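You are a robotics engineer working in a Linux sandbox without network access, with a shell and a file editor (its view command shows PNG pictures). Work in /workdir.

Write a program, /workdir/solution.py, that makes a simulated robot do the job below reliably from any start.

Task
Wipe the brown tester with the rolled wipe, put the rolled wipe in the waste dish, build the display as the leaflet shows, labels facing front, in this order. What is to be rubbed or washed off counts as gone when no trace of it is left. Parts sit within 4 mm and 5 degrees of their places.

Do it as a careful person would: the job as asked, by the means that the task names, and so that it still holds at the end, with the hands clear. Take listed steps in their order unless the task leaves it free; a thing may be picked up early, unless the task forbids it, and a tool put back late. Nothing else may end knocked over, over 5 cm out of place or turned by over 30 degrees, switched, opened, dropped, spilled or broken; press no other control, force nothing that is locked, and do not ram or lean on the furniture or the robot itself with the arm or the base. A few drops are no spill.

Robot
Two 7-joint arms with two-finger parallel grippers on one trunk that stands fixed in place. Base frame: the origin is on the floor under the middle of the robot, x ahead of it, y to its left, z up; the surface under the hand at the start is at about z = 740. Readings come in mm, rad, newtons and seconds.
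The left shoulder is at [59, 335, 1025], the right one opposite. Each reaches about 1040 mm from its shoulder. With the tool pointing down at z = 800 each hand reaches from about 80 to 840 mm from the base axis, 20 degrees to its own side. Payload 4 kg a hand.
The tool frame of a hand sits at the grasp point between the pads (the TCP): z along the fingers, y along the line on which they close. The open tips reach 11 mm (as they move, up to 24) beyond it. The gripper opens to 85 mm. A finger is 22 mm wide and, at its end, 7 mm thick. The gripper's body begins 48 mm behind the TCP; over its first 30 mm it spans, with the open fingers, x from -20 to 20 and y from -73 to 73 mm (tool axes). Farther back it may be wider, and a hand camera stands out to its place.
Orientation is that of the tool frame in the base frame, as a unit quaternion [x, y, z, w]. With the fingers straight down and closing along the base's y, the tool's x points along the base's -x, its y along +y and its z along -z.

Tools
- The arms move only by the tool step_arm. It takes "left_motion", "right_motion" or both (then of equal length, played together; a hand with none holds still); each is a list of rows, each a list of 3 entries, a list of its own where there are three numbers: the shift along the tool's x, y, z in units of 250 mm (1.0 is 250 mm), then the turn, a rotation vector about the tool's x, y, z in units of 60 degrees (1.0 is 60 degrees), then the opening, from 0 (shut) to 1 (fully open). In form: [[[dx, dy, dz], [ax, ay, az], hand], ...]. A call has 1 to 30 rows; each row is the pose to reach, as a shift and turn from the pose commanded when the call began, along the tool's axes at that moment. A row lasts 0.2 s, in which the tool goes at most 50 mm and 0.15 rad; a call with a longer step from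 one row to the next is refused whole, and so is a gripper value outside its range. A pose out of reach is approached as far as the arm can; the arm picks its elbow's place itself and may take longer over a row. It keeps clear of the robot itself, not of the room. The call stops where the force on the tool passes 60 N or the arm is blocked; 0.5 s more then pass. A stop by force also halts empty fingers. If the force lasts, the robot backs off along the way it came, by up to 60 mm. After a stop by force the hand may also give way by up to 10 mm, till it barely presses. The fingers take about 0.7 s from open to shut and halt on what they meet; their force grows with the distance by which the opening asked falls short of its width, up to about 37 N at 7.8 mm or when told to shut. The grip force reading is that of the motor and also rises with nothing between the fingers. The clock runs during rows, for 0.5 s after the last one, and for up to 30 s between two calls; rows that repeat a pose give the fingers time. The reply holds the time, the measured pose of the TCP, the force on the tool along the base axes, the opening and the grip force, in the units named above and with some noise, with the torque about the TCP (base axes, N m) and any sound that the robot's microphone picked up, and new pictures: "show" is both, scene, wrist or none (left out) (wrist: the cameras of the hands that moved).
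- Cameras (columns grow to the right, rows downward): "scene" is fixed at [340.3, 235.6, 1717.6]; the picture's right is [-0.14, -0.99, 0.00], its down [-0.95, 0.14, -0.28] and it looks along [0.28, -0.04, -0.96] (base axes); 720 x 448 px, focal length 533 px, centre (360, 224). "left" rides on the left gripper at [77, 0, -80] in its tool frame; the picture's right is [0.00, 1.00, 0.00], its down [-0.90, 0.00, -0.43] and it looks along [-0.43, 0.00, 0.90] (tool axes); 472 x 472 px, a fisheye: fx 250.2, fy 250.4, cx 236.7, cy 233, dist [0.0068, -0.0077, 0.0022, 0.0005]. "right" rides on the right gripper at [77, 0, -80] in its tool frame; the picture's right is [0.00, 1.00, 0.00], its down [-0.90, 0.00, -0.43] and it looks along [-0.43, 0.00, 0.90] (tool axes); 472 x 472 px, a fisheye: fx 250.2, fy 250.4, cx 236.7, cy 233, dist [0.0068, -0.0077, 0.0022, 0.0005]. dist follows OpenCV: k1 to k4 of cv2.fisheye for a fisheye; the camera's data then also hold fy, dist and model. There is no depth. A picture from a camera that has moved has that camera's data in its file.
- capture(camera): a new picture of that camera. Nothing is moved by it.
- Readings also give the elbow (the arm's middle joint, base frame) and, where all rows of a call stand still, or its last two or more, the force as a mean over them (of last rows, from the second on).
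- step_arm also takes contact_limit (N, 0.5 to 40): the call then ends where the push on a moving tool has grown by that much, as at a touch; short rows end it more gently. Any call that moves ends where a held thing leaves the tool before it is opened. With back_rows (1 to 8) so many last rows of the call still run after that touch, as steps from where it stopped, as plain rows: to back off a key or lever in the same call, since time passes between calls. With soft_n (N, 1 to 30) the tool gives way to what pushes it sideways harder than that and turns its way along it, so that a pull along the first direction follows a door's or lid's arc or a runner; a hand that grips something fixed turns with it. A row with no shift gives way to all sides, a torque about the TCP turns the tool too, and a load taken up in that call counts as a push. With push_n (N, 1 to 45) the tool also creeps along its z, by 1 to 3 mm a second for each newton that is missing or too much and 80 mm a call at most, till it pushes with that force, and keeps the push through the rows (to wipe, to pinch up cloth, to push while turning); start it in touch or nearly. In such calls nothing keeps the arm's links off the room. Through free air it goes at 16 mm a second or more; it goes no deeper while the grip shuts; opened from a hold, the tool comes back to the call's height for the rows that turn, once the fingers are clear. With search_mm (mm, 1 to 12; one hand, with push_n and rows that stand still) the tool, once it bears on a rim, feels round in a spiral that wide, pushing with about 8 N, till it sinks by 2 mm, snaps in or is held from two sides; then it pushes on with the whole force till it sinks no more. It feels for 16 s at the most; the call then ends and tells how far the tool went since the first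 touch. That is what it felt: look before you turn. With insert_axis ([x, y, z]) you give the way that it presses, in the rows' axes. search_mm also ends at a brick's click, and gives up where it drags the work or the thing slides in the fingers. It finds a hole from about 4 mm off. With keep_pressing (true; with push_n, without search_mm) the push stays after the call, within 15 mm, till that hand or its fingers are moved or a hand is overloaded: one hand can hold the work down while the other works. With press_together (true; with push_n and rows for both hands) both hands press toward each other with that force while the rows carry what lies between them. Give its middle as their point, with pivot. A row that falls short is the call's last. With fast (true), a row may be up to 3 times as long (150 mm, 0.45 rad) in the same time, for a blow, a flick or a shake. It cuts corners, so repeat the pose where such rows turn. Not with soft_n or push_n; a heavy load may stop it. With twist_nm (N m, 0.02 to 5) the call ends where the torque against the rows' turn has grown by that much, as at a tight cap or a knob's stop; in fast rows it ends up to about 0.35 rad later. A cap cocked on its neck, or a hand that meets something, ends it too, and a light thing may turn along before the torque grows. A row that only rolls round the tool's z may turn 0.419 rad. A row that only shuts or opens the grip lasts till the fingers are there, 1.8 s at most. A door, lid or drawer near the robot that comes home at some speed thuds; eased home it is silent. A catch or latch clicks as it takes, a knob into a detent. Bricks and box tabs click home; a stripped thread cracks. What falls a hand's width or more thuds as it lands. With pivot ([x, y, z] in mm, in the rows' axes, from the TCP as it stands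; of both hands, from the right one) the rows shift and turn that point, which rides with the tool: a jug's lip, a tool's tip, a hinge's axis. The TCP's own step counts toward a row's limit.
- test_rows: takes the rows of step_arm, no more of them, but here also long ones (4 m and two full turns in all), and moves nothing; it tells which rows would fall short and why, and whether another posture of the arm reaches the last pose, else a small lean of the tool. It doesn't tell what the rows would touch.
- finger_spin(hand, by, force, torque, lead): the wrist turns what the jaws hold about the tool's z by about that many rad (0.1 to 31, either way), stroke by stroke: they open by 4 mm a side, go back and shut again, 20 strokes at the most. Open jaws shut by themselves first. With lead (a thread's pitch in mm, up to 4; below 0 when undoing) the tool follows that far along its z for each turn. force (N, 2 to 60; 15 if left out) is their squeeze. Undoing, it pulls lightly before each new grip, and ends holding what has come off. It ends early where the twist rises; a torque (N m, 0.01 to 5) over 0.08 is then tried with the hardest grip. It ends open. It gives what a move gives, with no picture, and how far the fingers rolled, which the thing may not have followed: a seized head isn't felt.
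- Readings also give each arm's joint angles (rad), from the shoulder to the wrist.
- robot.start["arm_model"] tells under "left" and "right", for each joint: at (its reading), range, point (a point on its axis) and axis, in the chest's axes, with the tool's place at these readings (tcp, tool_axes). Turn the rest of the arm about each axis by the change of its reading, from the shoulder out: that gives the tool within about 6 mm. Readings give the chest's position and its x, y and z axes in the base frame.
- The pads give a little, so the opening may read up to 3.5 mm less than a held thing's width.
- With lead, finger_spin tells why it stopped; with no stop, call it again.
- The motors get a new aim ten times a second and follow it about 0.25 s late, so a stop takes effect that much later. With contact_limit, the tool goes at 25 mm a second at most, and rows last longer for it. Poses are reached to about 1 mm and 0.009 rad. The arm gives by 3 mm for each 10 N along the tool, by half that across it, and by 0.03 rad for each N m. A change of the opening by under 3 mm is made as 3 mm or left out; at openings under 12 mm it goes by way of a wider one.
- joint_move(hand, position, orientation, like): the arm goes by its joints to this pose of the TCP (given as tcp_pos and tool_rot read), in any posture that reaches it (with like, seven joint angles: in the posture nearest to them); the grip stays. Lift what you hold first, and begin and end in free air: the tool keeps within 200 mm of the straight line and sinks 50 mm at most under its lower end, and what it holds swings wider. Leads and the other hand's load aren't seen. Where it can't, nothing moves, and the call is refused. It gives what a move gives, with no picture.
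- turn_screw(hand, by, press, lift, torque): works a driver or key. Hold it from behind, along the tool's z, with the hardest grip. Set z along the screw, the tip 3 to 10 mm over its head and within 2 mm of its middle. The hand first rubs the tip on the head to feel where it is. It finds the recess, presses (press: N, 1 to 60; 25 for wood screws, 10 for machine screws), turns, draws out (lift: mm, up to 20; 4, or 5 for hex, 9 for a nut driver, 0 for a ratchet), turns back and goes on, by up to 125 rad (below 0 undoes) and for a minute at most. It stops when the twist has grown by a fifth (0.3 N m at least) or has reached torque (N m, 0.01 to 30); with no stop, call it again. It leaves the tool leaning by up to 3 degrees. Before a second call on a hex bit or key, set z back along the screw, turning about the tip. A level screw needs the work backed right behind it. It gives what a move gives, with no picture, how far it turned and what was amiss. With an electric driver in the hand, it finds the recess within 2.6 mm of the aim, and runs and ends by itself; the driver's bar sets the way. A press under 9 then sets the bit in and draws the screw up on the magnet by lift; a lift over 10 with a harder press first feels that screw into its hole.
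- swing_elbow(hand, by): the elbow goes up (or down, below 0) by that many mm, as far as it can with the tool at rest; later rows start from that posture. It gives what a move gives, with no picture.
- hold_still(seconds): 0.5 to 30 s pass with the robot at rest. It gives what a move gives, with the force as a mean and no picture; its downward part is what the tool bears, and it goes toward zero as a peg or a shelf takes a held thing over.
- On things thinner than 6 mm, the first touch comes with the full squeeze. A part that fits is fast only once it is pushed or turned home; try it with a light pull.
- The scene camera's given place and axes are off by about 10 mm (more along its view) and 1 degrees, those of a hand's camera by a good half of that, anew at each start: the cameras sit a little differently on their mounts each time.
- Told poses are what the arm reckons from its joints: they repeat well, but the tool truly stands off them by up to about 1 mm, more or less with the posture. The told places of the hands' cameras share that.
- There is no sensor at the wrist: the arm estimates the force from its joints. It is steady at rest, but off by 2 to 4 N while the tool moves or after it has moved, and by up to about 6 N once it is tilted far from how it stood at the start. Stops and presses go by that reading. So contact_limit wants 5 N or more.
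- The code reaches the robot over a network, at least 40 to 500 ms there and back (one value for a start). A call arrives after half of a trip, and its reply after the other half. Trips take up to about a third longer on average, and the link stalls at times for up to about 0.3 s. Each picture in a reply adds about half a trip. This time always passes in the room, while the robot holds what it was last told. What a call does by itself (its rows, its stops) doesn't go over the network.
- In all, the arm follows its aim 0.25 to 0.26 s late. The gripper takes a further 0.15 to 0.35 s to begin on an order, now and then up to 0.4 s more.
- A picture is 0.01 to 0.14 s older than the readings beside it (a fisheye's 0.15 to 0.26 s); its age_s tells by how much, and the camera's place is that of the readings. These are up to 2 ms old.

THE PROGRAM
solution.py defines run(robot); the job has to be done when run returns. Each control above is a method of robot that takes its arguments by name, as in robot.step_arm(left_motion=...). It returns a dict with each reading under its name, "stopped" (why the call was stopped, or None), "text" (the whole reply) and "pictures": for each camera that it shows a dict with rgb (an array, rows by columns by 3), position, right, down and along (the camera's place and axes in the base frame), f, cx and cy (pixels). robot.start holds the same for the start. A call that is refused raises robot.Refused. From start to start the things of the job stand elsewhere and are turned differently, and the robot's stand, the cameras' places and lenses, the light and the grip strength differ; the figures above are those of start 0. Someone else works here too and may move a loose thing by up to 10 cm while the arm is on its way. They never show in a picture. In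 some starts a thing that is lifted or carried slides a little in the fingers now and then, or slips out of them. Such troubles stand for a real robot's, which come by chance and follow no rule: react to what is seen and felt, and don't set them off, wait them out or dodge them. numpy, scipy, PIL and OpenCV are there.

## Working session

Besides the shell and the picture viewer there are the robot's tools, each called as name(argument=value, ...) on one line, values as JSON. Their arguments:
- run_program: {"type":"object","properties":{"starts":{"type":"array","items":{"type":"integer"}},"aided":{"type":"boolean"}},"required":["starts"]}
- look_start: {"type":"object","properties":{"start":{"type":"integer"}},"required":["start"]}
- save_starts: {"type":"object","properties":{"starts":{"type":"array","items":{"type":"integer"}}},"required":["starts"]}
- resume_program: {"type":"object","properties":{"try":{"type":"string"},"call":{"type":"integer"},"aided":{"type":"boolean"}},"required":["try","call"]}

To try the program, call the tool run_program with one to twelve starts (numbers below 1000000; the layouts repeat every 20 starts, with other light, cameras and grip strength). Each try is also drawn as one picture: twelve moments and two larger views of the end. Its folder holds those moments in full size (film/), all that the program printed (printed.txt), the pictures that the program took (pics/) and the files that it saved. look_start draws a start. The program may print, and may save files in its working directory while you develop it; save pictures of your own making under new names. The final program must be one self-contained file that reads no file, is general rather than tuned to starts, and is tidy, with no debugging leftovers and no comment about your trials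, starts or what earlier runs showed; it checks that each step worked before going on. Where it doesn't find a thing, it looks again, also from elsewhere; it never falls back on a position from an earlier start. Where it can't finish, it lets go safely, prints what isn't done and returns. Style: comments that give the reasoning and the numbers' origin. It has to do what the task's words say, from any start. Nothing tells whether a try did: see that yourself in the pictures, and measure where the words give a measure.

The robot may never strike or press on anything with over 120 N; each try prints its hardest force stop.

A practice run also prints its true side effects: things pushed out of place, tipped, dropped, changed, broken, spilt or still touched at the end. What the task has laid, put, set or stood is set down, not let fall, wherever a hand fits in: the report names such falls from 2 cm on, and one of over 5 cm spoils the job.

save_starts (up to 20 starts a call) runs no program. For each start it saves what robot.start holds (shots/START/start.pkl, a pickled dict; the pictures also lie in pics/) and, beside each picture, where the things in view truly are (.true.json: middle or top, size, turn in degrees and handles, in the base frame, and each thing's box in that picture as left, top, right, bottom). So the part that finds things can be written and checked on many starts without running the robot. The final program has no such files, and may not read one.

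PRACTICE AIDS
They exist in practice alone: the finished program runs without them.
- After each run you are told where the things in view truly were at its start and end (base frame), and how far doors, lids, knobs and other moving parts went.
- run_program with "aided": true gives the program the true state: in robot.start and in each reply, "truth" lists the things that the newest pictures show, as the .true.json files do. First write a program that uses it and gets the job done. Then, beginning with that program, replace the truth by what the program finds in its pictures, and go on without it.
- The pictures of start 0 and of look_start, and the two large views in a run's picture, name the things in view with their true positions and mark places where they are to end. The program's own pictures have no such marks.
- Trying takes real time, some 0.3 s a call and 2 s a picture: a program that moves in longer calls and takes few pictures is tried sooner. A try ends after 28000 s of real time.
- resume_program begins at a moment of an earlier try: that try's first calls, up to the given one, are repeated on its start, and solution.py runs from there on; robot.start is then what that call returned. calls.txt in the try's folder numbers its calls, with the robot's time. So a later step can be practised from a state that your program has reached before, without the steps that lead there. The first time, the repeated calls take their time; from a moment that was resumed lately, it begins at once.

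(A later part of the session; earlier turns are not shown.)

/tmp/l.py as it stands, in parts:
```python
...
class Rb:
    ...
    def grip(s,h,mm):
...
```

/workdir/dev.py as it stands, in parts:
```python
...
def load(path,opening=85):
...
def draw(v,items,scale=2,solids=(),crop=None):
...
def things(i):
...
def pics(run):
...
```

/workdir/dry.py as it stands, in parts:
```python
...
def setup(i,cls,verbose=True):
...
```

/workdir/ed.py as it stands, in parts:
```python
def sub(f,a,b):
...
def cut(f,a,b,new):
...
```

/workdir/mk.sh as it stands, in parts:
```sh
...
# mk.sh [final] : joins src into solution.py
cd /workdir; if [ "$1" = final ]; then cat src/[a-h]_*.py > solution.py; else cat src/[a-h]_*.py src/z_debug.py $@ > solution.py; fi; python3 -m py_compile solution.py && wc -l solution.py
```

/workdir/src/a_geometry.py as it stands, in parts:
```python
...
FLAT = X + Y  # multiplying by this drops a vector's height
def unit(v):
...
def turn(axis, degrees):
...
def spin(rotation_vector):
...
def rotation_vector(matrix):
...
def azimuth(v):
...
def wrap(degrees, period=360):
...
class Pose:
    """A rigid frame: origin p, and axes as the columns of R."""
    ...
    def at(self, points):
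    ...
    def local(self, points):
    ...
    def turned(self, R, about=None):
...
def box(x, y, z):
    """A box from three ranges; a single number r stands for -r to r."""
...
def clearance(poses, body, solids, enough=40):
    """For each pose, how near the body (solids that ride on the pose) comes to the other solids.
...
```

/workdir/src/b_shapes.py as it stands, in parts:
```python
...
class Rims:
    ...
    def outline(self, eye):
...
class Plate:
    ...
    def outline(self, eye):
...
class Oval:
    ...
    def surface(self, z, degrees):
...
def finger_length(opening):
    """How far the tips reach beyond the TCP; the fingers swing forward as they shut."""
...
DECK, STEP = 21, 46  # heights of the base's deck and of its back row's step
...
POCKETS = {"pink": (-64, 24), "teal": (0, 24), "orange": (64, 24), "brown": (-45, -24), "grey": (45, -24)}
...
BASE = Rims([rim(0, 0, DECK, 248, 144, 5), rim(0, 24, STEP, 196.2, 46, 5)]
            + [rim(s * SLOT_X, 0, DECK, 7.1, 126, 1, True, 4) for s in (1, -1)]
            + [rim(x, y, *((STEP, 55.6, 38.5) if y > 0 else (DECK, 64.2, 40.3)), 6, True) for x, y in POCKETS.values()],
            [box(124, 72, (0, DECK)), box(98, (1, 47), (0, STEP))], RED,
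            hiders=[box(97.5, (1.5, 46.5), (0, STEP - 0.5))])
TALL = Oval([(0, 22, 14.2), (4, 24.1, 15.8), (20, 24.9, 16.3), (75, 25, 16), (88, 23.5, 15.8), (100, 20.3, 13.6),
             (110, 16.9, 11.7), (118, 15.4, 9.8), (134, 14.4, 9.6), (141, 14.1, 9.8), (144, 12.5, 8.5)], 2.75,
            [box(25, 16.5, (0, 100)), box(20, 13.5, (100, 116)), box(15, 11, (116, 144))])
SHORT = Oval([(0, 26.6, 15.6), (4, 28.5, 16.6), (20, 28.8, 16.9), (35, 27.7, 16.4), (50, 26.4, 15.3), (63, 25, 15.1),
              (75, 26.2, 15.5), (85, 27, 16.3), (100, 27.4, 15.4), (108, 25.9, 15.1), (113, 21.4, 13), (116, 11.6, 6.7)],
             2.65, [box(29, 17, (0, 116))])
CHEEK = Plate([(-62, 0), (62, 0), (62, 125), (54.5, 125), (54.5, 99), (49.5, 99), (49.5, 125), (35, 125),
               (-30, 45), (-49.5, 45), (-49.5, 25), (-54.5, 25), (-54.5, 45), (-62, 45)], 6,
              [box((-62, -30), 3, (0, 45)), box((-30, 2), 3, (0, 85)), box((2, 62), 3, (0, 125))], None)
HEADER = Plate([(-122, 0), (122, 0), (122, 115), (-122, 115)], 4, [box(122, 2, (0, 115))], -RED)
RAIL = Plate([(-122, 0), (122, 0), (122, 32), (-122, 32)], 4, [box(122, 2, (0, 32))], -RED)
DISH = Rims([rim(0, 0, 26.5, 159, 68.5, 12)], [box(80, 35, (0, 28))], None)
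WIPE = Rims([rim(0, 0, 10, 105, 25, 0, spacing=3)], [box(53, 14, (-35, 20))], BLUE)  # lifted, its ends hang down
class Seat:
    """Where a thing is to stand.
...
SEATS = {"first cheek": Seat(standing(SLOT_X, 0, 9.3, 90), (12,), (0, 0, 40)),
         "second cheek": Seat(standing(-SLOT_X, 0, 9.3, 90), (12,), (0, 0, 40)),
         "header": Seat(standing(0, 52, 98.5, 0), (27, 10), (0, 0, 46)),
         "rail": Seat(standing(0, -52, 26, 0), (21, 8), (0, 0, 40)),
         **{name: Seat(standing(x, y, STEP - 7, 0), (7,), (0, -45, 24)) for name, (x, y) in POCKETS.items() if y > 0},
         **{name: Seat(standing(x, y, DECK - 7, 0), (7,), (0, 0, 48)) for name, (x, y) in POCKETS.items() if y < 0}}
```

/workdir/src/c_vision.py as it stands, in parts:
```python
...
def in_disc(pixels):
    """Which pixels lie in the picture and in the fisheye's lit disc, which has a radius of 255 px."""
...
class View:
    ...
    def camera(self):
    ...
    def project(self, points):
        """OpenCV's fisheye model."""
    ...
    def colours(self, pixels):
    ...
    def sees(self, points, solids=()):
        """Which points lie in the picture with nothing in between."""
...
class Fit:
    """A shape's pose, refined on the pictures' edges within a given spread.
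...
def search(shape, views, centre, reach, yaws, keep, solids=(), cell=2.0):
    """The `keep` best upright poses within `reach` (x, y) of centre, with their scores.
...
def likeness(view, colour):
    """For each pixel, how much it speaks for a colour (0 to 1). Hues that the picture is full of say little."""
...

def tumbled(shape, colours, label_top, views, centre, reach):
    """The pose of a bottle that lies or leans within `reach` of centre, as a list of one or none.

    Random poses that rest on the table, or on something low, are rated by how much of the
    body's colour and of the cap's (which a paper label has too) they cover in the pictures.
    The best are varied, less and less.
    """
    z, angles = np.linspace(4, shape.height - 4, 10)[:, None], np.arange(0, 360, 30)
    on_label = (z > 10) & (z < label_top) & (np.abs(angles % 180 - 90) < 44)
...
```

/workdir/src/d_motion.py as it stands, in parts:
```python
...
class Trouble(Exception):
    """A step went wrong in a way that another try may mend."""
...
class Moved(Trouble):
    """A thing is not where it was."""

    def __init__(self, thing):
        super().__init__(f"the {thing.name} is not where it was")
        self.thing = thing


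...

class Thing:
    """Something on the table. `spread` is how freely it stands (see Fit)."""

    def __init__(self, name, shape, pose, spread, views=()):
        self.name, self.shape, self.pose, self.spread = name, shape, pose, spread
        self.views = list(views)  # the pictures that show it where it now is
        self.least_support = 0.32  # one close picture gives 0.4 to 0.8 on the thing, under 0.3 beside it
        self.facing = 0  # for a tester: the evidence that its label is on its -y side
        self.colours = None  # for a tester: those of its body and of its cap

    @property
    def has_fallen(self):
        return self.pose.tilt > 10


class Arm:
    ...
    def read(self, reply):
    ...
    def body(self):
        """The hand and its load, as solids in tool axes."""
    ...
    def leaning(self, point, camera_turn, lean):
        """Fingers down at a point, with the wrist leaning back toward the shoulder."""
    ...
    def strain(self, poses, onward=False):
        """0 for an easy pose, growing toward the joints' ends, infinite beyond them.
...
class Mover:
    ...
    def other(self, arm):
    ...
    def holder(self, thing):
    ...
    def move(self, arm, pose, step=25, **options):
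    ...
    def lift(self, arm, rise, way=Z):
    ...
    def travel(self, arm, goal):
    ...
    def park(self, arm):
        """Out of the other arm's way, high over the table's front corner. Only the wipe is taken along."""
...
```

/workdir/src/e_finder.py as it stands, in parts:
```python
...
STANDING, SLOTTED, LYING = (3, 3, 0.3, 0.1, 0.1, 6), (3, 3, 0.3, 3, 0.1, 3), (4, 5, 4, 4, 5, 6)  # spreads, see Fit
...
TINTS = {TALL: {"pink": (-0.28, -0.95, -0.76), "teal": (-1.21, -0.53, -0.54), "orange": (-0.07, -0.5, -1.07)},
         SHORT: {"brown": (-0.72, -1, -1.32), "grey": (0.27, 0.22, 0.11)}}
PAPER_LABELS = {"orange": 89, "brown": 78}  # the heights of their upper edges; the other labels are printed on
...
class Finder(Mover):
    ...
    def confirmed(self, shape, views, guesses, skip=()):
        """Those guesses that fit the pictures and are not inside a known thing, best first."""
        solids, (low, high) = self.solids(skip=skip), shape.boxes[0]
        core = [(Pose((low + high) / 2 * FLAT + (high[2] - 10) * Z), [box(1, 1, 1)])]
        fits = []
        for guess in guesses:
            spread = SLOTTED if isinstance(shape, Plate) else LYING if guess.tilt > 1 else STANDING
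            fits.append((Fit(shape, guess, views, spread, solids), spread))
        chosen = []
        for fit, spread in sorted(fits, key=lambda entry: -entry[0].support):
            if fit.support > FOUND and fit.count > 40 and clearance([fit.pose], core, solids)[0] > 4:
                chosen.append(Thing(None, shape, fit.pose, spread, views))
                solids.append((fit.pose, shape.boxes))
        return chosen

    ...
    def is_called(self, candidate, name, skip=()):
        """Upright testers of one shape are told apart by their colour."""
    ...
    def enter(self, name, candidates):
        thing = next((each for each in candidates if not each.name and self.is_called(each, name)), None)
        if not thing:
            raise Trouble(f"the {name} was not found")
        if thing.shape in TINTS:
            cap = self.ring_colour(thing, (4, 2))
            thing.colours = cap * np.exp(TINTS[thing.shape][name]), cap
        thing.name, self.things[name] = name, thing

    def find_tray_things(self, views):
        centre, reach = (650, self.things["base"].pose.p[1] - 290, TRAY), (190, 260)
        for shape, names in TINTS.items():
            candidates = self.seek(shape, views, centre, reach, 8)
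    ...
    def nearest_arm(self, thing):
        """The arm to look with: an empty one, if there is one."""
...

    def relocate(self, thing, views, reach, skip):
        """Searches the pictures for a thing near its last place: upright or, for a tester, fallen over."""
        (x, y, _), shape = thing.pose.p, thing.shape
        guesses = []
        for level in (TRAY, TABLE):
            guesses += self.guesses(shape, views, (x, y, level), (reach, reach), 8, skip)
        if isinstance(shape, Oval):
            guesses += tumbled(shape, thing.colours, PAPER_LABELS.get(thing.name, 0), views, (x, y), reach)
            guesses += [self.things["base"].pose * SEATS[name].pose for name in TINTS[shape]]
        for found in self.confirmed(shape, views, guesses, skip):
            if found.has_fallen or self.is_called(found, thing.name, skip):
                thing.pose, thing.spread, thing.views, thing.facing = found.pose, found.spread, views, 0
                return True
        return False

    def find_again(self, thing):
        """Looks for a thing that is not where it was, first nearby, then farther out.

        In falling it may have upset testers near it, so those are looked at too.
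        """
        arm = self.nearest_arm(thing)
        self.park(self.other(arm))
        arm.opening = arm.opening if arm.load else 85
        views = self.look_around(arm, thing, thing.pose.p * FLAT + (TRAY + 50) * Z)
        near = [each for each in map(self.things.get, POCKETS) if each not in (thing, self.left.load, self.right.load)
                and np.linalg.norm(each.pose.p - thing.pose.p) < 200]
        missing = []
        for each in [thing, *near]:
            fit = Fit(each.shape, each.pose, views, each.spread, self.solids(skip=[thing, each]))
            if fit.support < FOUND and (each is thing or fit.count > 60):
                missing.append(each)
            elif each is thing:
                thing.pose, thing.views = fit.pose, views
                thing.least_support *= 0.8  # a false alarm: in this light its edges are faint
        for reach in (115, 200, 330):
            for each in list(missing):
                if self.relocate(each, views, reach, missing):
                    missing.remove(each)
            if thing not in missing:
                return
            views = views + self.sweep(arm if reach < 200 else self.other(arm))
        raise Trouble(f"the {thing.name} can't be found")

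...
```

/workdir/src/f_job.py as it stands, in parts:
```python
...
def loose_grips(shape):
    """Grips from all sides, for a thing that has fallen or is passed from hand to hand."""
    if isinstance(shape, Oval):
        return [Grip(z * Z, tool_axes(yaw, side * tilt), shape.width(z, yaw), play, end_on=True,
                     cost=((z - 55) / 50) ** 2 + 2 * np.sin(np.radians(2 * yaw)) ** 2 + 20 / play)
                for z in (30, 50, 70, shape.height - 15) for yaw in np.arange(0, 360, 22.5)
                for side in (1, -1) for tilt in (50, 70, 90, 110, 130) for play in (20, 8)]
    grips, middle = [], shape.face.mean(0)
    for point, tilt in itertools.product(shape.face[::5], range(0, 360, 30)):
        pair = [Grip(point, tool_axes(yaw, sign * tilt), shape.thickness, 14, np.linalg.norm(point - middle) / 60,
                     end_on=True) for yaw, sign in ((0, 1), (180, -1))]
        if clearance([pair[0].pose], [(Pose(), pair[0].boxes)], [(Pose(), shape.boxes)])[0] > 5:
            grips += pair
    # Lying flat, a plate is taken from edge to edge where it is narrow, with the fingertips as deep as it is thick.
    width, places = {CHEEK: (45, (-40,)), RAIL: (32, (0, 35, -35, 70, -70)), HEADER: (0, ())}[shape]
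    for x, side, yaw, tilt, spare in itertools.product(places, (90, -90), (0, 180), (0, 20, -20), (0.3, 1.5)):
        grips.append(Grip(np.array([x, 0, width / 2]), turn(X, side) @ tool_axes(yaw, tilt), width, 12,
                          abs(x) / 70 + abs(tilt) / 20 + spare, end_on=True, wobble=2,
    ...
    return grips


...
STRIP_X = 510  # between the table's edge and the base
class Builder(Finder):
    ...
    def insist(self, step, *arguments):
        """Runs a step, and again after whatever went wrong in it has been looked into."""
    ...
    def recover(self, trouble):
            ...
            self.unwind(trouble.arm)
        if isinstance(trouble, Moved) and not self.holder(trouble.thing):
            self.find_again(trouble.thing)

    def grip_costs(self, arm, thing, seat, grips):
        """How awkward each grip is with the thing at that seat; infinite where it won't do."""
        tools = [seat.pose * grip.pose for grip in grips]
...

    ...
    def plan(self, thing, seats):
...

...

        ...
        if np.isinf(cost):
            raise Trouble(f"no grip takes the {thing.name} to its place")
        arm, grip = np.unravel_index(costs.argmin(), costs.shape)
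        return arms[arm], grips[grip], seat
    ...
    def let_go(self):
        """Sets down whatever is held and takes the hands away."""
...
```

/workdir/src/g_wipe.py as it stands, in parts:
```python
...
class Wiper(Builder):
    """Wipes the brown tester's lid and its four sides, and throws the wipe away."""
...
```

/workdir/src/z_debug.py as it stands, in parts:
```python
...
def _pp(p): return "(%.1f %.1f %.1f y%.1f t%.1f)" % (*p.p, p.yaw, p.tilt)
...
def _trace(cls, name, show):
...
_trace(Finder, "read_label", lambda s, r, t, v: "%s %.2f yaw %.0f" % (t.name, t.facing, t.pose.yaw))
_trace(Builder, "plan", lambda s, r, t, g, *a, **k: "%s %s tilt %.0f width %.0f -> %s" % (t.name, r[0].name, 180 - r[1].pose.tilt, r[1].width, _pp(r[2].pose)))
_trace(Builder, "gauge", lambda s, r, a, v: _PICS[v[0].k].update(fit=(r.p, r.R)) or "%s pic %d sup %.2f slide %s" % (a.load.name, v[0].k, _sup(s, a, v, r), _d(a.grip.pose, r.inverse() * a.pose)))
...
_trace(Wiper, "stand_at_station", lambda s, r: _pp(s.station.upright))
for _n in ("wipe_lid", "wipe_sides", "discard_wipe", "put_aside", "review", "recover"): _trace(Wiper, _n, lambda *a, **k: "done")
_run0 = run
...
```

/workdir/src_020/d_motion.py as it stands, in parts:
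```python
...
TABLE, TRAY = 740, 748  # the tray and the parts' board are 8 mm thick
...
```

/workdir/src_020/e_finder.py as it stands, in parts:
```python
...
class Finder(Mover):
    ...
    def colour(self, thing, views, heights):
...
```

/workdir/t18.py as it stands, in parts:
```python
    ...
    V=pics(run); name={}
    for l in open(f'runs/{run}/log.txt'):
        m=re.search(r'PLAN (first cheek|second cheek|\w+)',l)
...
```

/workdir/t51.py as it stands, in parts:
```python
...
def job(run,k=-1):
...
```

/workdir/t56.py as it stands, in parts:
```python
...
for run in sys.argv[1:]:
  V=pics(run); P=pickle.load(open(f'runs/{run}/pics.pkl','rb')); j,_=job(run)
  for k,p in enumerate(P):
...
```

View /workdir/v/a.png

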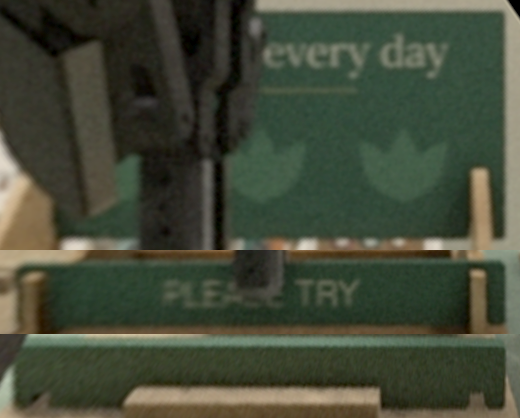

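```bash
cd /workdir; python3 - <<'E'
from ed import *
cut('c_vision.py','def tumbled(',None,'''def best_rests(points, rate, centre, reach, count):
    """Poses in which some points rest on the table, or on something low, within `reach` of centre; best first.

    Of `count` random poses the best are kept, and each of those is varied, less and less.
    `rate` scores poses, given as middles and axes; it is told how coarse the search still is.
    """
    chance = np.random.default_rng(0)
    low, high = (centre[0] - reach, centre[1] - reach, TABLE), (centre[0] + reach, centre[1] + reach, TABLE + STEP)
    places, turns = chance.uniform(low, high, (count, 3)), Rotation.from_quat(chance.normal(size=(count, 4)))
    brood = 1
    for level in range(15):
        coarse, axes = 0.85 ** level, turns.as_matrix().transpose(0, 2, 1)
        middles = places - np.concatenate([(part[..., 2] @ points.T).min(1) for part in np.array_split(axes, 8)])[:, None] * Z
        scores = np.concatenate([rate(middles[k:k + 10000], axes[k:k + 10000], coarse) for k in range(0, len(axes), 10000)])
        best = scores.reshape(-1, brood).argmax(1) + np.arange(0, len(scores), brood)
        best = best[np.argsort(-scores[best])][:int(count / 40 * 0.72 ** level) + 1]
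        brood = 10 if len(best) > 400 else 30
        noise = chance.normal(size=(len(best) * brood, 6)) * chance.uniform(0, coarse, (len(best) * brood, 1))
        noise[::brood] = 0
        places = np.clip(places[best.repeat(brood)] + 14 * noise[:, :3], low, high)
        turns = turns[best.repeat(brood)] * Rotation.from_rotvec(0.25 * noise[:, 3:])
    return [(Pose(middles[k], axes[k].T), scores[k]) for k in best]


def cells(pixels):
    """The rows and columns of pixels."""
    return np.moveaxis(np.clip(pixels.round().astype(int), 0, 471), -1, 0)[::-1]


def fallen_bottle(shape, colours, label_top, views, centre, reach):
    """Likely poses of a bottle that lies or leans: they cover its body's colour and its cap's (and paper's)."""
    z, angles = np.linspace(4, shape.height - 4, 10)[:, None], np.arange(0, 360, 30)
    on_label = (z > 10) & (z < label_top) & (np.abs(angles % 180 - 90) < 44)
    parts = (on_label | (z > shape.height - 23)).ravel().astype(int)
    points = shape.surface(z, angles).reshape(-1, 3) - shape.height / 2 * Z
    normals = unit(points * (1, 2.5, 0))
    gains = [np.stack([likeness(view, colour) - 0.25 for colour in colours]) for view in views]

    def rate(middles, axes, _):
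        covered = 0
        for view, gain in zip(views, gains):
            pixels = view.project(middles[:, None] + points @ axes)
            facing = np.einsum("nki,ni->nk", normals @ axes, unit(view.camera.p - middles))
            covered += (np.maximum(facing, 0) * in_disc(pixels) * gain[(parts, *cells(pixels))]) @ np.eye(2)[parts]
        return np.sqrt(np.maximum(covered, 0)).sum(1) + 0.01 * covered.sum(1)

    # In three pictures a fallen tester scores 9 or more, and the best of other places about 6.
    return [pose * Pose(-shape.height / 2 * Z) for pose, score in best_rests(points, rate, centre, reach, 20000) if score > 7]


def unexplained(view, colour, known):
    """What the known things (poses with shapes) don't account for in a picture.

    That is each pixel's likeness to a colour, and its distance to the next edge of each of 12 directions.
    """
    slopes = np.array([cv2.Sobel(np.log(view.image + 20), cv2.CV_32F, *way) for way in ((1, 0), (0, 1))])
    gx, gy = np.take_along_axis(slopes, (slopes ** 2).sum(0).argmax(-1)[None, ..., None], -1)[..., 0]
    edges = cv2.Canny(np.int16(gx * 1000), np.int16(gy * 1000), 150, 300, L2gradient=True)
    gain = cv2.GaussianBlur(np.minimum(likeness(view, colour), 0.5) * 2 - 0.3, (0, 0), 2)
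    for pose, shape in known:
        points, tangents, _ = shape.outline(pose.local(view.camera.p))
        dashes = view.project(pose.at(np.stack([points - 3 * tangents, points + 3 * tangents], 1)))
        cv2.polylines(edges, dashes[view.sees(pose.at(points), [(pose, shape.hiders)])].round().astype(np.int32), False, 0, 4)
        for low, high in shape.boxes:
            grid = np.stack(np.meshgrid(*np.linspace(low, high, 5).T), -1).reshape(-1, 3)
            cv2.fillConvexPoly(gain, cv2.convexHull(view.project(pose.at(grid)).astype(np.int32)), 0)
    askew = np.abs(wrap(np.degrees(np.arctan2(gx, -gy)) - np.arange(0, 180, 15)[:, None, None], 180)) > 13
    return gain, np.stack([cv2.distanceTransform(np.uint8(off | (edges == 0)), cv2.DIST_L2, 3) for off in askew])


def fallen_plate(shape, colour, known, views, centre, reach):
    """Likely poses of a plate that lies or leans: its outline runs along edges, and its face covers its colour."""
    middle, (rim_points, tangents, _) = shape.face.mean(0), shape.edges[:, ::shape.edges.shape[1] // 30]
    points = np.vstack([rim_points, rim_points + 4 * tangents, shape.face[::len(shape.face) // 14]]) - middle
    maps, n = [unexplained(view, colour, known) for view in views], len(rim_points)

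    def rate(middles, axes, coarse):
        score = 0
        for view, (gain, distances) in zip(views, maps):
            pixels = view.project(middles[:, None] + points @ axes)
            (rows, columns), lit, steps = cells(pixels), in_disc(pixels), pixels[:, n:2 * n] - pixels[:, :n]
            near = np.exp(-0.5 * (distances / (2 + 5 * coarse)) ** 2)
            near -= 0.7 * near.mean(0) + 0.1  # where edges run all ways, a match says little
            matches = near[np.round(azimuth(steps) / 15).astype(int) % 12, rows[:, :n], columns[:, :n]]
            score += (matches * lit[:, :n] * np.minimum(np.linalg.norm(steps, axis=-1) / 3, 1)).mean(1)
            facing = np.abs((axes[:, 1] * unit(view.camera.p - middles)).sum(1))
            score += (gain[rows, columns] * lit)[:, 2 * n:].mean(1) * np.sqrt(facing)
        return score

    return [pose * Pose(-middle) for pose, _ in best_rests(rim_points - middle, rate, centre, reach, 80000)]


def print_evidence(shape, pose, views, solids):
    """Above 0 if the print is on a sign's -y side. Letters stand out by 0.35 in log brightness, grain by 0.12."""
    height = shape.boxes[0][1, 2]
    points, evidence = pose.at(np.mgrid[-50:51:2, :1, 6:height - 5:2].reshape(3, -1).T), 0
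    for view in views:
        seen = view.sees(points, solids)
        if seen.mean() > 0.5:
            brightness = np.log(view.colours(view.project(points[seen])).mean(-1) + 10)
            facing = unit(points.mean(0) - view.camera.p) @ pose.R[:, 1]
            evidence += facing ** 3 * (np.percentile(brightness, 98) - np.median(brightness) - 0.22)
    return evidence
''')
sub('e_finder.py','''            spread = SLOTTED if isinstance(shape, Plate) else LYING if guess.tilt > 1 else STANDING
''','''            spread = LYING if guess.tilt > 1 else SLOTTED if isinstance(shape, Plate) else STANDING
''')
sub('e_finder.py','''            thing.colours = cap * np.exp(TINTS[thing.shape][name]), cap
''','''            thing.colours = cap * np.exp(TINTS[thing.shape][name]), cap
        elif isinstance(thing.shape, Plate):
            points, solids = thing.pose.at(thing.shape.face), self.solids()
            seen = [view.colours(view.project(points))[view.sees(points, solids)] for view in thing.views]
            thing.colours = np.median(np.concatenate(seen), 0) + 1
''')
sub('d_motion.py','''# for a tester: those of its body and of its cap''','''# a plate's, or those of a tester's body and of its cap''')
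cut('e_finder.py','    def relocate(','    def find_again(','''    def relocate(self, thing, views, reach, skip):
        """Searches the pictures for a thing near its last place: upright, in a seat of the display, or fallen over."""
        (x, y, _), shape = thing.pose.p, thing.shape
        guesses = [self.things["base"].pose * seat.pose for name, seat in SEATS.items() if self.things[name].shape is shape]
        for level in (TRAY, TABLE):
            guesses += self.guesses(shape, views, (x, y, level), (reach, reach), 8, skip)
        if isinstance(shape, Oval):
            guesses += fallen_bottle(shape, thing.colours, PAPER_LABELS.get(thing.name, 0), views, (x, y), reach)
        elif isinstance(shape, Plate):
            known = [(each.pose, each.shape) for each in self.things.values() if each not in skip]
            guesses += fallen_plate(shape, thing.colours, known, views, (x, y), reach + 20)
        for found in self.confirmed(shape, views, guesses, skip):
            if found.has_fallen or self.is_called(found, thing.name, skip):
                if shape in (HEADER, RAIL):
                    found.pose = self.face_forward(thing, found, skip)
                thing.pose, thing.spread, thing.views, thing.facing = found.pose, found.spread, views, 0
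                return True
        return False

    def face_forward(self, sign, found, skip):
        """A sign's outline fits four ways. Its long axis keeps its way in a fall, and its print tells the rest."""
        pose, middle = found.pose, found.pose.at(sign.shape.boxes[0].mean(0))
        if pose.R[:, 0] @ sign.pose.R[:, 0] < 0:
            pose = pose.turned(turn(pose.R[:, 2], 180))
        if found.has_fallen and print_evidence(sign.shape, pose, found.views, self.solids(skip=skip)) < 0:
            pose = pose.turned(turn(pose.R[:, 0], 180), middle)
        return pose

''')
E
cat > t60.py <<'E'
from t51 import *
import dev
# re-finding on logged falls
cases=[]
for d in sorted(glob.glob('runs/02[3-6]_start*')):
    try: L=open(d+'/log.txt').read()
    except: continue
    if 'RELOCATE' in L or 'FIND_AGAIN' in L: print(d,[l[:110] for l in L.split('\n') if 'FIND_AGAIN' in l or 'EXC in find_again' in l])
E
python3 t60.py
```

```text
runs/024_start64 [" 505.3 #242 EXC in find_again Trouble the header can't be found"]
runs/025_start61 [" 277.6 #98 EXC in find_again Trouble the first cheek can't be found", " 418.1 #147 EXC in find_again Trouble the first cheek can't be found", " 560.1 #196 EXC in find_again Trouble the first cheek can't be found", " 701.7 #245 EXC in find_again Trouble the first cheek can't be found"]
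runs/025_start62 [' 362.7 #167 FIND_AGAIN pink(528.1 -136.3 754.7 y0.8 t91.0)']
runs/025_start64 [' 523.1 #225 FIND_AGAIN orange(658.7 -143.2 764.2 y-64.5 t91.0)']
runs/025_start65 [' 433.5 #168 FIND_AGAIN pink(621.2 61.6 766.1 y-106.4 t92.1)']
runs/025_start66 [" 297.0 #118 EXC in find_again Trouble the second cheek can't be found", " 429.1 #168 EXC in find_again Trouble the second cheek can't be found", " 560.3 #218 EXC in find_again Trouble the second cheek can't be found", " 693.3 #269 EXC in find_again Trouble the second cheek can't be found"]
runs/026_start72 [' 503.2 #207 FIND_AGAIN brown(588.7 -155.2 748.8 y-98.7 t0.2)', ' 787.5 #340 FIND_AGAIN orange(727.5 -221.2 747.6 y-73.6 t0.3)', ' 902.8 #393 FIND_AGAIN orange(639.2 115.7 783.1 y41.7 t72.4)']
```

```bash
cd /workdir; cat > t60.py <<'E'
from t51 import *
def colours(run,name):
    j,V=job(run,22); th=j.things[name]; th.views=V[9:18] if isinstance(th.shape,Plate) else V[:9]
    c=Thing(None,th.shape,th.pose,STANDING,th.views); del j.things[name]; j.enter(name,[c]); return c.colours
def case(run,name,nth=0):
    V=pics(run); ks=[v.k for v in V if 'look_around' in v.tag and 'find_again' in v.tag]
    groups=[]
    for k in ks:
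        if groups and k==groups[-1][-1]+1: groups[-1].append(k)
        else: groups.append([k])
    ks=groups[nth][:3]; j,_=job(run,ks[0]); th=j.things[name]; th.colours=colours(run,name); vs=[V[k] for k in ks]; t=time.time()
    ok=j.relocate(th,vs,115,[th]); f=Fit(th.shape,th.pose,vs,th.spread,j.solids(skip=[th]))
    print(run,name,ok,th.pose.p,'tilt %.0f sup %.2f  %.0fs'%(th.pose.tilt,f.support,time.time()-t))
    return np.hstack([draw(v,[(th.shape,th.pose)],scale=1,crop=110) for v in (vs*3)[:3]])
if __name__=='__main__':
    R=[case(*a) for a in (('024_start64','header'),('025_start61','first cheek'),('025_start66','second cheek'),('025_start62','pink'),('025_start64','orange'),('025_start65','pink'),('026_start72','brown'),('026_start72','orange',2))]
    cv2.imwrite('v/a.png',np.hstack([np.vstack(R[:4]),np.vstack(R[4:])]))
E
python3 t60.py
```

```text
024_start64 header True [683.14 -15.93 814.52] tilt 27 sup 0.75  8s
025_start61 first cheek False [563.74 309.99 748.  ] tilt 0 sup 0.19  8s
025_start66 second cheek True [565.28 130.94 759.64] tilt 12 sup 0.70  8s
025_start62 pink True [ 528.12 -136.34  754.98] tilt 91 sup 0.68  4s
025_start64 orange True [ 658.71 -143.25  764.16] tilt 91 sup 0.74  4s
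025_start65 pink True [622.92  62.5  763.66] tilt 91 sup 0.74  4sTraceback (most recent call last):
  File "/workdir/t60.py", line 16, in <module>
    R=[case(*a) for a in (('024_start64','header'),('025_start61','first cheek'),('025_start66','second cheek'),('025_start62','pink'),('025_start64','orange'),('025_start65','pink'),('026_start72','brown'),('026_start72','orange',2))]
       ~~~~^^^^
  File "/workdir/t60.py", line 11, in case
    ks=groups[nth][:3]; j,_=job(run,ks[0]); th=j.things[name]; th.colours=colours(run,name); vs=[V[k] for k in ks]; t=time.time()
                                                                          ~~~~~~~^^^^^^^^^^
  File "/workdir/t60.py", line 4, in colours
    c=Thing(None,th.shape,th.pose,STANDING,th.views); del j.things[name]; j.enter(name,[c]); return c.colours
                                                                          ~~~~~~~^^^^^^^^^^
  File "<string>", line 1157, in enter
dev.Trouble: the brown was not found
```

View /workdir/v/a.png

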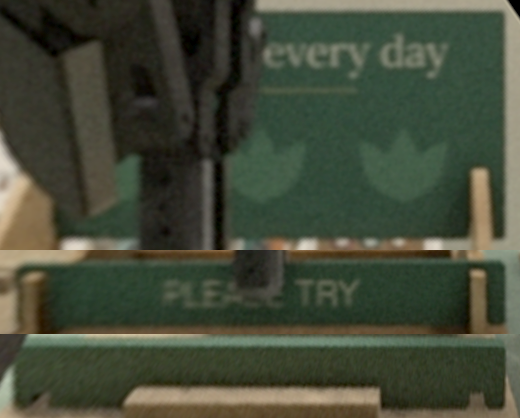

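```bash
cd /workdir; sed -i 's/j,V=job(run,22); th=j.things\[name\]/j,V=job(run,18); th=j.things[name]/' t60.py; cat > t61.py <<'E'
from t60 import *
run,name='025_start61','first cheek'
V=pics(run); ks=[v.k for v in V if 'look_around' in v.tag][:3]; j,_=job(run,ks[0]); th=j.things[name]; th.colours=colours(run,name); vs=[V[k] for k in ks]
known=[(t.pose,t.shape) for t in j.things.values() if t is not th]
for reach in (130,135):
  G=fallen_plate(CHEEK,th.colours,known,vs,th.pose.p[:2],reach); so=j.solids(skip=[th])
  low,high=CHEEK.boxes[0]; core=[(Pose((low + high) / 2 * FLAT + (high[2] - 10) * Z), [box(1, 1, 1)])]
  F=sorted([Fit(CHEEK,g,vs,LYING,so) for g in G],key=lambda f:-f.support)
  print(len(G),[(f.pose.p.round(),round(f.support,2),clearance([f.pose],core,so).round(1)) for f in F[:3]])
E
python3 t61.py
```

```text
21 [(array([487., 340., 751.]), np.float64(0.82), array([40.])), (array([487., 340., 751.]), np.float64(0.82), array([40.])), (array([487., 340., 751.]), np.float64(0.82), array([40.]))]
21 [(array([487., 340., 751.]), np.float64(0.82), array([40.])), (array([487., 340., 751.]), np.float64(0.82), array([40.])), (array([487., 340., 751.]), np.float64(0.82), array([40.]))]
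```

```bash
cd /workdir; cat >> t61.py <<'E'
print(ks,[v.k for v in V if 'look_around' in v.tag and 'find_again' in v.tag][:8])
print(j.relocate(th,vs,115,[th]),th.pose.p)
for seed in range(1,6):
    dev.np.random.default_rng0=np.random.default_rng
    G=fallen_plate(CHEEK,th.colours,known,vs,np.array([563.74+seed,309.99]),135)
    F=sorted([Fit(CHEEK,g,vs,LYING,so) for g in G],key=lambda f:-f.support); print([round(f.support,2) for f in F[:8]])
E
sed -i '1a import dev' t61.py; python3 t61.py
```

```text
21 [(array([487., 340., 751.]), np.float64(0.82), array([40.])), (array([487., 340., 751.]), np.float64(0.82), array([40.])), (array([487., 340., 751.]), np.float64(0.82), array([40.]))]
21 [(array([487., 340., 751.]), np.float64(0.82), array([40.])), (array([487., 340., 751.]), np.float64(0.82), array([40.])), (array([487., 340., 751.]), np.float64(0.82), array([40.]))]
[20, 21, 22] [20, 21, 22, 42, 43, 44, 64, 65]
True [487.1  339.78 751.1 ]
[np.float64(0.82), np.float64(0.82), np.float64(0.82), np.float64(0.82), np.float64(0.82), np.float64(0.82), np.float64(0.82), np.float64(0.82)]
[np.float64(0.82), np.float64(0.82), np.float64(0.82), np.float64(0.82), np.float64(0.82), np.float64(0.82), np.float64(0.82), np.float64(0.82)]
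[np.float64(0.82), np.float64(0.82), np.float64(0.82), np.float64(0.82), np.float64(0.82), np.float64(0.82), np.float64(0.82), np.float64(0.82)]
[np.float64(0.82), np.float64(0.82), np.float64(0.82), np.float64(0.82), np.float64(0.82), np.float64(0.82), np.float64(0.82), np.float64(0.82)]
[np.float64(0.82), np.float64(0.82), np.float64(0.82), np.float64(0.82), np.float64(0.82), np.float64(0.82), np.float64(0.82), np.float64(0.82)]
```

```bash
cd /workdir; python3 t60.py
```

```text
024_start64 header True [683.16 -15.96 814.51] tilt 27 sup 0.75  9s
025_start61 first cheek True [487.1  339.78 751.1 ] tilt 86 sup 0.82  9s
025_start66 second cheek True [565.28 130.94 759.64] tilt 12 sup 0.70  8s
025_start62 pink True [ 528.12 -136.34  754.98] tilt 91 sup 0.68  4s
025_start64 orange True [ 658.71 -143.25  764.16] tilt 91 sup 0.74  4s
025_start65 pink True [622.92  62.5  763.66] tilt 91 sup 0.74  4s
026_start72 brown True [ 588.32 -155.13  747.55] tilt 0 sup 0.62  4s
026_start72 orange True [641.39 112.77 799.7 ] tilt 82 sup 0.76  4s
```

View /workdir/v/a.png

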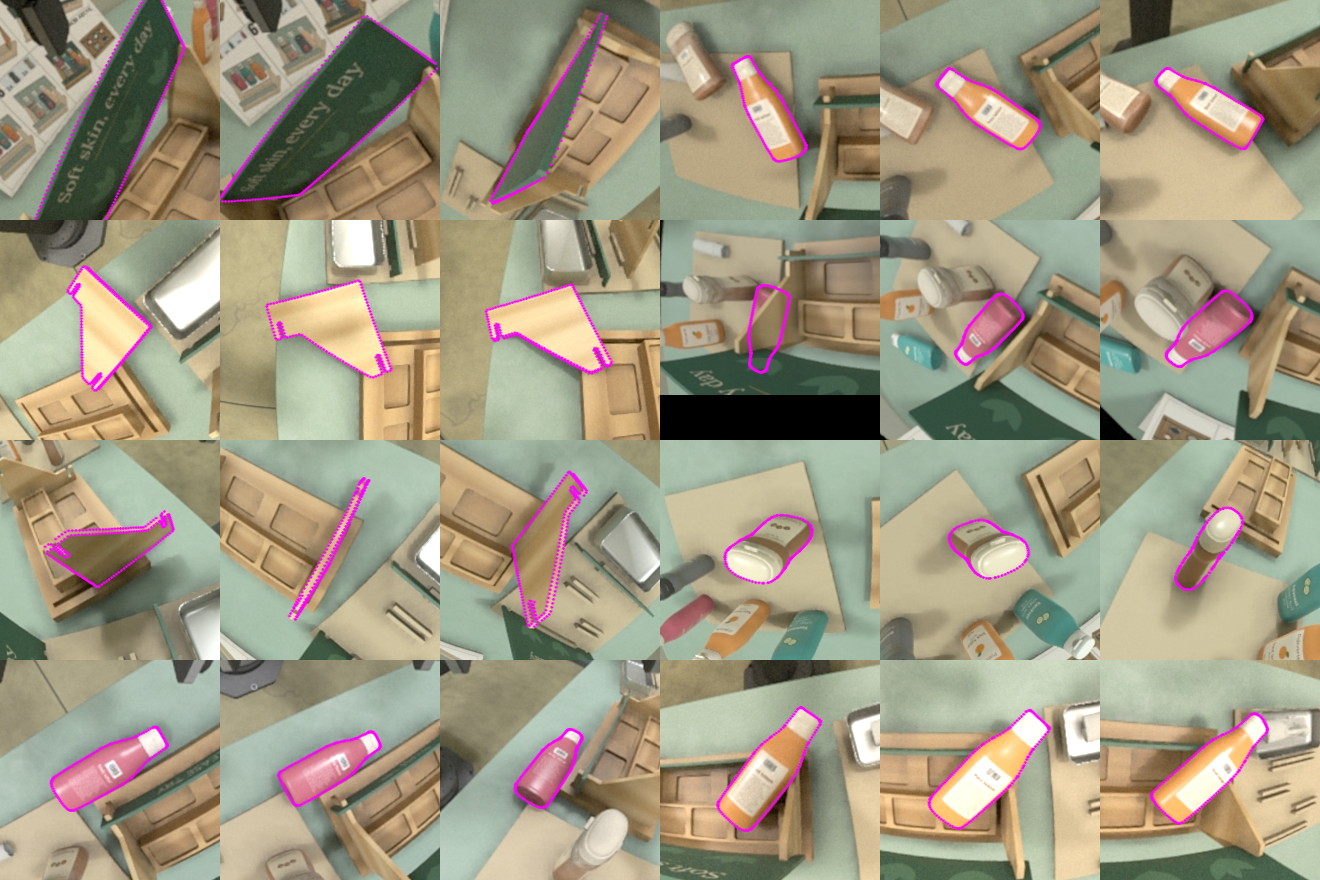

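```bash
cd /workdir; cat > t62.py <<'E'
import t60, pickle, sys, os
from dry import *
import dry
CASES=(('024_start64','header',0),('025_start61','first cheek',0),('025_start66','second cheek',0),('025_start62','pink',0),('025_start64','orange',0),('025_start65','pink',0),('026_start72','orange',2))
if not os.path.exists('v/falls.pkl'):
    out=[]
    for run,name,nth in CASES:
        V=pics(run); ks=[v.k for v in V if 'look_around' in v.tag and 'find_again' in v.tag]; groups=[]
        for k in ks:
            if groups and k==groups[-1][-1]+1: groups[-1].append(k)
            else: groups.append([k])
        ks=groups[nth][:3]; j,_=t60.job(run,ks[0]); th=j.things[name]; th.colours=t60.colours(run,name); j.relocate(th,[V[k] for k in ks],115,[th])
        out.append((run,name,{n:(t.pose.p,t.pose.R) for n,t in j.things.items()}))
    pickle.dump(out,open('v/falls.pkl','wb'))
for run,name,P in pickle.load(open('v/falls.pkl','rb')):
    if sys.argv[1:] and run not in sys.argv[1:]: continue
    t=time.time(); r,j=setup(int(run.split('start')[1])%20,Builder)
    for n,p in P.items(): j.things[n].pose=Pose(*p)
    j.things[name].spread=LYING; j.find_again=lambda th: print('   find_again',th.name)
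    try: j.insist(j.install,name)
    except Trouble as e: print('  TROUBLE',e)
    print(run,name,' '.join(j.log),'| cpu %d'%(time.time()-t),j.doubts or '')
E
timeout 570 python3 t62.py 2>&1 | cut -c1-220 | uniq | head -70
```

```text
024_start64 header hea:L12/0.4 | cpu 0 
025_start61 first cheek fir:L loose HO>R | cpu 1 
025_start66 second cheek sec:L0/0.2 | cpu 0 
  RECOVER no grip takes the pink to its place
  TROUBLE no grip takes the pink to its place
025_start62 pink  | cpu 8 
  RECOVER the left arm has no free way to [503. -49. 911.]
025_start64 orange ora:L36/3.0h390 ora:L12/0.4h90 | cpu 2 
  RECOVER no grip takes the pink to its place
  TROUBLE no grip takes the pink to its place
025_start65 pink  | cpu 6 
  RECOVER the left arm has no free way to [498. 251. 833.]
026_start72 orange ora:L24/0.8 ora:L24/0.8 ora:L24/0.8 ora:L24/0.8 ora:L loose HO>Rh354 ora:R12/0.2h89 | cpu 13 
```

```bash
cd /workdir; grep -n "DROPPED\|FIND_AGAIN\|SURVEY" runs/025_start62/log.txt runs/025_start65/log.txt runs/025_start61/log.txt runs/025_start66/log.txt runs/025_start64/log.txt runs/024_start64/log.txt runs/026_start72/log.txt| cut -c1-190; grep "pick/move" runs/025_start62/log.txt | cut -c1-120 | head -12;  cat lg.sh; sed -n 150,156p runs/025_start62/calls.txt | cut -c1-150
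```

```text
runs/025_start62/log.txt:67: 104.7 #43 SURVEY bias [ 0.9 -1.2  0. ] base(625.1 19.7 740.0 y-90.1 t0.0) header(748.8 391.7 747.8 y-75.5 t3.1) first cheek(690.2 422.9 748.0 y-75.5 t0.2) second
runs/025_start62/log.txt:256: 348.8 #160 DROPPED pink carry/place/set_opening/play [array([ 450.1,  520. , 1009.5]), array([ 584.8, -120.7, 1059.7])]
runs/025_start62/log.txt:271: 362.7 #167 FIND_AGAIN pink(528.1 -136.3 754.7 y0.8 t91.0)
runs/025_start65/log.txt:67: 111.0 #42 SURVEY bias [ 1.8 -0.3  0. ] base(625.5 220.2 740.0 y-90.0 t0.0) header(729.2 505.7 747.6 y-91.1 t3.2) first cheek(680.7 551.1 748.0 y-91.1 t0.1) secon
runs/025_start65/log.txt:260: 417.0 #161 DROPPED pink carry/place/set_opening/play [array([ 584.3,  150.9, 1059. ]), array([ 448.5, -519.5, 1008.9])]
runs/025_start65/log.txt:277: 433.5 #168 FIND_AGAIN pink(621.2 61.6 766.1 y-106.4 t92.1)
runs/025_start61/log.txt:67: 120.1 #43 SURVEY bias [0.3 0.1 0. ] base(625.6 170.8 740.0 y-89.9 t0.0) header(724.8 512.0 748.1 y-82.5 t4.6) first cheek(669.4 549.8 748.4 y-82.7 t0.1) second c
runs/025_start61/log.txt:80: 144.7 #52 DROPPED first cheek carry/place/travel/play [array([586.1, 293.8, 977.4]), array([ 450.2, -520.1, 1010.3])]
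runs/025_start66/log.txt:67: 106.9 #42 SURVEY bias [-0.4  1.5  0. ] base(625.2 20.8 740.0 y-90.1 t0.0) header(750.6 289.8 748.0 y-103.3 t5.4) first cheek(711.8 345.2 748.1 y-103.2 t0.1) seco
runs/025_start66/log.txt:112: 175.6 #72 DROPPED second cheek carry/place/travel/play [array([653.1, 129. , 893. ]), array([ 451. , -520.5, 1010.7])]
runs/025_start64/log.txt:67: 108.5 #43 SURVEY bias [1.3 0.6 0. ] base(625.9 20.8 740.0 y-90.0 t0.0) header(756.3 337.8 748.1 y-88.5 t5.4) first cheek(704.7 381.4 748.3 y-88.5 t0.2) second ch
runs/025_start64/log.txt:357: 508.2 #218 DROPPED orange carry/place/set_opening/play [array([ 451. ,  519.9, 1009.1]), array([ 593.5, -164.4, 1026.5])]
runs/025_start64/log.txt:377: 523.1 #225 FIND_AGAIN orange(658.7 -143.2 764.2 y-64.5 t91.0)
runs/024_start64/log.txt:67: 108.8 #43 SURVEY bias [1.2 0.4 0. ] base(625.9 20.6 740.0 y-90.0 t0.0) header(756.3 337.6 748.0 y-88.5 t5.3) first cheek(704.8 381.2 748.4 y-88.5 t0.3) second ch
runs/026_start72/log.txt:67: 107.4 #43 SURVEY bias [0.7 0.2 0. ] base(625.3 69.9 740.0 y-90.0 t0.0) header(746.6 381.0 747.8 y-83.8 t3.2) first cheek(693.1 420.5 748.2 y-83.7 t0.3) second ch
runs/026_start72/log.txt:297: 503.2 #207 FIND_AGAIN brown(588.7 -155.2 748.8 y-98.7 t0.2)
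runs/026_start72/log.txt:482: 769.1 #332 DROPPED orange carry/place/travel/play [array([ 450.2,  519.9, 1010. ]), array([ 623.8, -123.7, 1050.6])]
runs/026_start72/log.txt:501: 787.5 #340 FIND_AGAIN orange(727.5 -221.2 747.6 y-73.6 t0.3)
runs/026_start72/log.txt:555: 859.5 #373 DROPPED orange carry/pick/move/play [array([645.9, 133.9, 966.9]), array([ 449.8, -520.1, 1009.7])]
runs/026_start72/log.txt:583: 902.8 #393 FIND_AGAIN orange(639.2 115.7 783.1 y41.7 t72.4)
 125.7 #50   pick/move   L5 [695.4 397.7 897.5] o6.0 F[-0.1  0.2 -1.7] q[-0.6  1.3 -1.5  0.9  1.1  1.6  1. ] 
 169.1 #71   pick/move   L5 [672.1 296.7 897. ] o6.0 F[ 1.5 -0.6 -0.7] q[-0.4  1.2 -1.3  1.   1.1  1.6  0.7] 
 212.8 #94   pick/move   L5 [733.6 416.3 890. ] o4.1 F[-1.4  0.1  0.5] q[-0.5  1.3 -1.3  0.8  1.   1.5  1.1] 
 278.2 #126   pick/move   L5 [608.3 355.4 836.2] o4.1 F[-0.4 -0.8 -1. ] q[-0.6  1.2 -1.3  1.4  1.1  1.4  0.6] 
 344.3 #158   pick/move   R5 [ 763.7 -354.1  934.1] o29.6 F[ 0.9  0.  -0.7] q[-0.2  1.2 -1.4  0.5  1.5  1.8 -1.4] 
#!/bin/bash
# lg.sh run [width] [pattern]: the main events of a log
grep -E "${3:-PLAN|INJECT|RELOCATE|CHECK|DROPPED|joint_move|GAUGE|INSPECT|EXC|TRUTH|REFUSED|FIND_AGAIN|stopped|END|reach|click|thud|TOUCH|done}" /workdir/runs/$1/log.txt | grep -v "as was asked" | sed -E "s/\{'contact_limit': ([0-9]+)\}/cl\1/; s/REFIT_FROM_TWO_SIDES //; s/IS_SEATED //; s/ +/ /g; s/^ ?[0-9.]+ //" | cut -c1-${2:-170}
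150 333.9 s step_arm
151 334.6 s step_arm
152 337.9 s step_arm
153 338.7 s step_arm
154 339.7 s step_arm
155 340.7 s step_arm
156 341.6 s step_arm
```

```bash
cd /workdir; python3 - <<'E'
from ed import *
sub('d_motion.py','''class Thing:
''','''class NoGrip(Moved):
    """No grip gets at a thing as it now is."""

    def __init__(self, thing):
        super().__init__(thing, "can't be gripped")


class Thing:
''')
sub('d_motion.py','''    def __init__(self, thing):
        super().__init__(f"the {thing.name} is not where it was")
''','''    def __init__(self, thing, words="is not where it was"):
        super().__init__(f"the {thing.name} {words}")
''')
sub('f_job.py','''            raise Trouble(f"no grip takes the {thing.name} to its place")
''','''            raise NoGrip(thing)
''')
sub('f_job.py','''        if isinstance(trouble, Moved) and not self.holder(trouble.thing):
''','''        if isinstance(trouble, NoGrip) and trouble.thing.has_fallen:
            self.drag(trouble.thing)
        if isinstance(trouble, Moved) and not self.holder(trouble.thing):
''')
sub('f_job.py','''    def grip_costs(self, arm, thing, seat, grips):
''','''    def drag(self, thing):
        """Slides a fallen thing into the open, with the shut fingertips pressed on its middle."""
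        arm, middle = self.nearest_arm(thing), thing.pose.at(np.mean(thing.shape.boxes[0], 0))
        solids, grips, options = self.solids(skip=[thing]), loose_grips(thing.shape), []
        arm.opening = arm.opening if arm.load else 0
        for bearing, distance in itertools.product(range(0, 360, 30), (35, 70, 105)):
            shifts = np.linspace(0, distance, 6)[:, None] * turn(Z, bearing)[:, 0]
            gaps = clearance([thing.pose + shift for shift in shifts], [(Pose(), thing.shape.boxes)], solids)
            if gaps.min() > min(gaps[0], 4) - 4 and STRIP_X - 5 < middle[0] + shifts[-1, 0] < 780:
                ease = min(self.grip_costs(each, thing, Seat(thing.pose + shifts[-1]), grips).min() for each in self.arms)
                options.append((min(ease, 20) + distance / 50 - gaps[-1] / 10, shifts))
        _, shifts = min(options, key=lambda option: option[0], default=(0, np.zeros((1, 3))))
        tools, costs = [], []
        for camera_turn, lean in itertools.product(range(0, 360, 30), (0, 15, 30)):
            R = arm.leaning(middle, camera_turn, lean)
            tools.append(Pose(middle - finger_length(0) * R[:, 2], R))
            rows = [tools[-1] + shift + rise * Z for shift in shifts for rise in (12, 70)]
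            gap = clearance(rows, arm.body(), solids, 20).min()
            costs.append(arm.strain(rows).max() + lean / 30 + 3 * (1 - gap / 20) ** 2 if gap > 3 else np.inf)
        if arm.load or not options or np.isinf(min(costs)):
            raise Trouble(f"the {thing.name} lies where no hand gets at it")
        self.park(self.other(arm))
        self.travel(arm, tools[np.argmin(costs)] + 70 * Z)
        if self.move(arm, arm.aim + -75 * Z, 8, contact_limit=7):
            self.move(arm, arm.aim + shifts[-1] + -1.5 * Z, 6)
            thing.pose += shifts[-1]
        self.lift(arm, 60)

    def grip_costs(self, arm, thing, seat, grips):
''')
sub('f_job.py','for z in (30, 50, 70, shape.height - 15)','for z in (25, 45, 70, shape.height - 15)')
sub('z_debug.py','180 - r[1].pose.tilt, r[1].width, _pp(r[2].pose)))','180 - r[1].pose.tilt, r[1].width, _pp(r[2].pose) if r[2] else "hand-over %s" % r[1].pose.p))')
sub('z_debug.py','''for _n in ("wipe_lid",''','''_trace(Builder, "hand_over", lambda s, r, g, *a: "%s to %s at %s" % (s.other(g).load.name, s.other(g).name, s.other(g).grip.pose.p))
for _n in ("unwind", "drag", "wipe_lid",''')
E
cat > mkres.py <<'E'
# embeds the states before logged falls, for resume_program
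import t60,re
from t51 import *
C={}
for a in sys.argv[1:]:
    run,name,call=a.split(':'); call=int(call); name=name.replace('_',' '); P=pickle.load(open(f'runs/{run}/pics.pkl','rb')); p=next(p for p in P if p['n']>call)
    t=float([l for l in open(f'runs/{run}/calls.txt') if l.startswith('%d '%call)][0].split()[1])
    bias=[float(x) for x in re.search(r'SURVEY bias \[(.*?)\]',open(f'runs/{run}/log.txt').read()).group(1).split()]
    L=lambda q:[np.round(q[0],3).tolist(),rotation_vector(q[1]).round(5).tolist()]
    C[t]=dict(name=name,bias=bias,things={n:L(q) for n,q in p['things'].items()},mounts={q['cam']:L(q['mount']) for q in P},homes=[P[18]['things'][n][0].tolist() for n in POCKETS],
      colours={n:np.round(t60.colours(run,n),1).tolist() for n in SEATS})
open('src/y_res.txt','w').write('''
_CASES = %r
def _run0(robot):
    c = _CASES[min(_CASES, key=lambda t: abs(t - robot.start["time"]))]; job = Wiper(robot); P = lambda q: Pose(q[0], spin(q[1]))
    job.right.bias += c["bias"]; job.right.aim += job.right.bias; job.right.pose += job.right.bias; job.homes = list(map(np.array, c["homes"]))
    job.mounts.update({h: P(q) for h, q in c["mounts"].items()})
    for n, q in c["things"].items():
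        sh = {'base':BASE,'header':HEADER,'rail':RAIL,'dish':DISH,'wipe':WIPE}.get(n) or (CHEEK if 'cheek' in n else TALL if n in TINTS[TALL] else SHORT)
        job.things[n] = t = Thing(n, sh, P(q), SLOTTED if isinstance(sh, Plate) else STANDING); t.colours = np.array(c["colours"].get(n, 0))
    job.things["base"].least_support = 0
    for a in job.arms: a.opening = a.gap
    try:
        job.insist(job.recover, Moved(job.things[c["name"]])); job.insist(job.install, c["name"])
    except Trouble as e: print("Stopped", e)
    job.let_go(); print(job.doubts)
'''%C)
E
grep -n "DROPPED" -A3 runs/024_start64/log.txt | cut -c1-150 | head; grep -n "find_again\|EXC" runs/024_start64/log.txt | head -5 | cut -c1-150; python3 mkres.py 025_start62:pink:160 025_start65:pink:161 025_start61:first_cheek:52 025_start66:second_cheek:72 025_start64:orange:218; ./mk.sh src/y_res.txt; ls runs | tail -8
```

```text
250: 330.1 #150 EXC in install NoWay the left arm fell short of its aim
271: 342.9 #160 EXC in install NoWay the left arm fell short of its aim
292: 355.6 #170 EXC in install NoWay the left arm fell short of its aim
312: 367.8 #180 EXC in install NoWay the left arm fell short of its aim
341: 386.2 #194 EXC in install Moved the header is not where it was
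2115 solution.py
025_start65
025_start66
026_start72
026_start74
026_start75
026_start77
026_start78
026_start79
```

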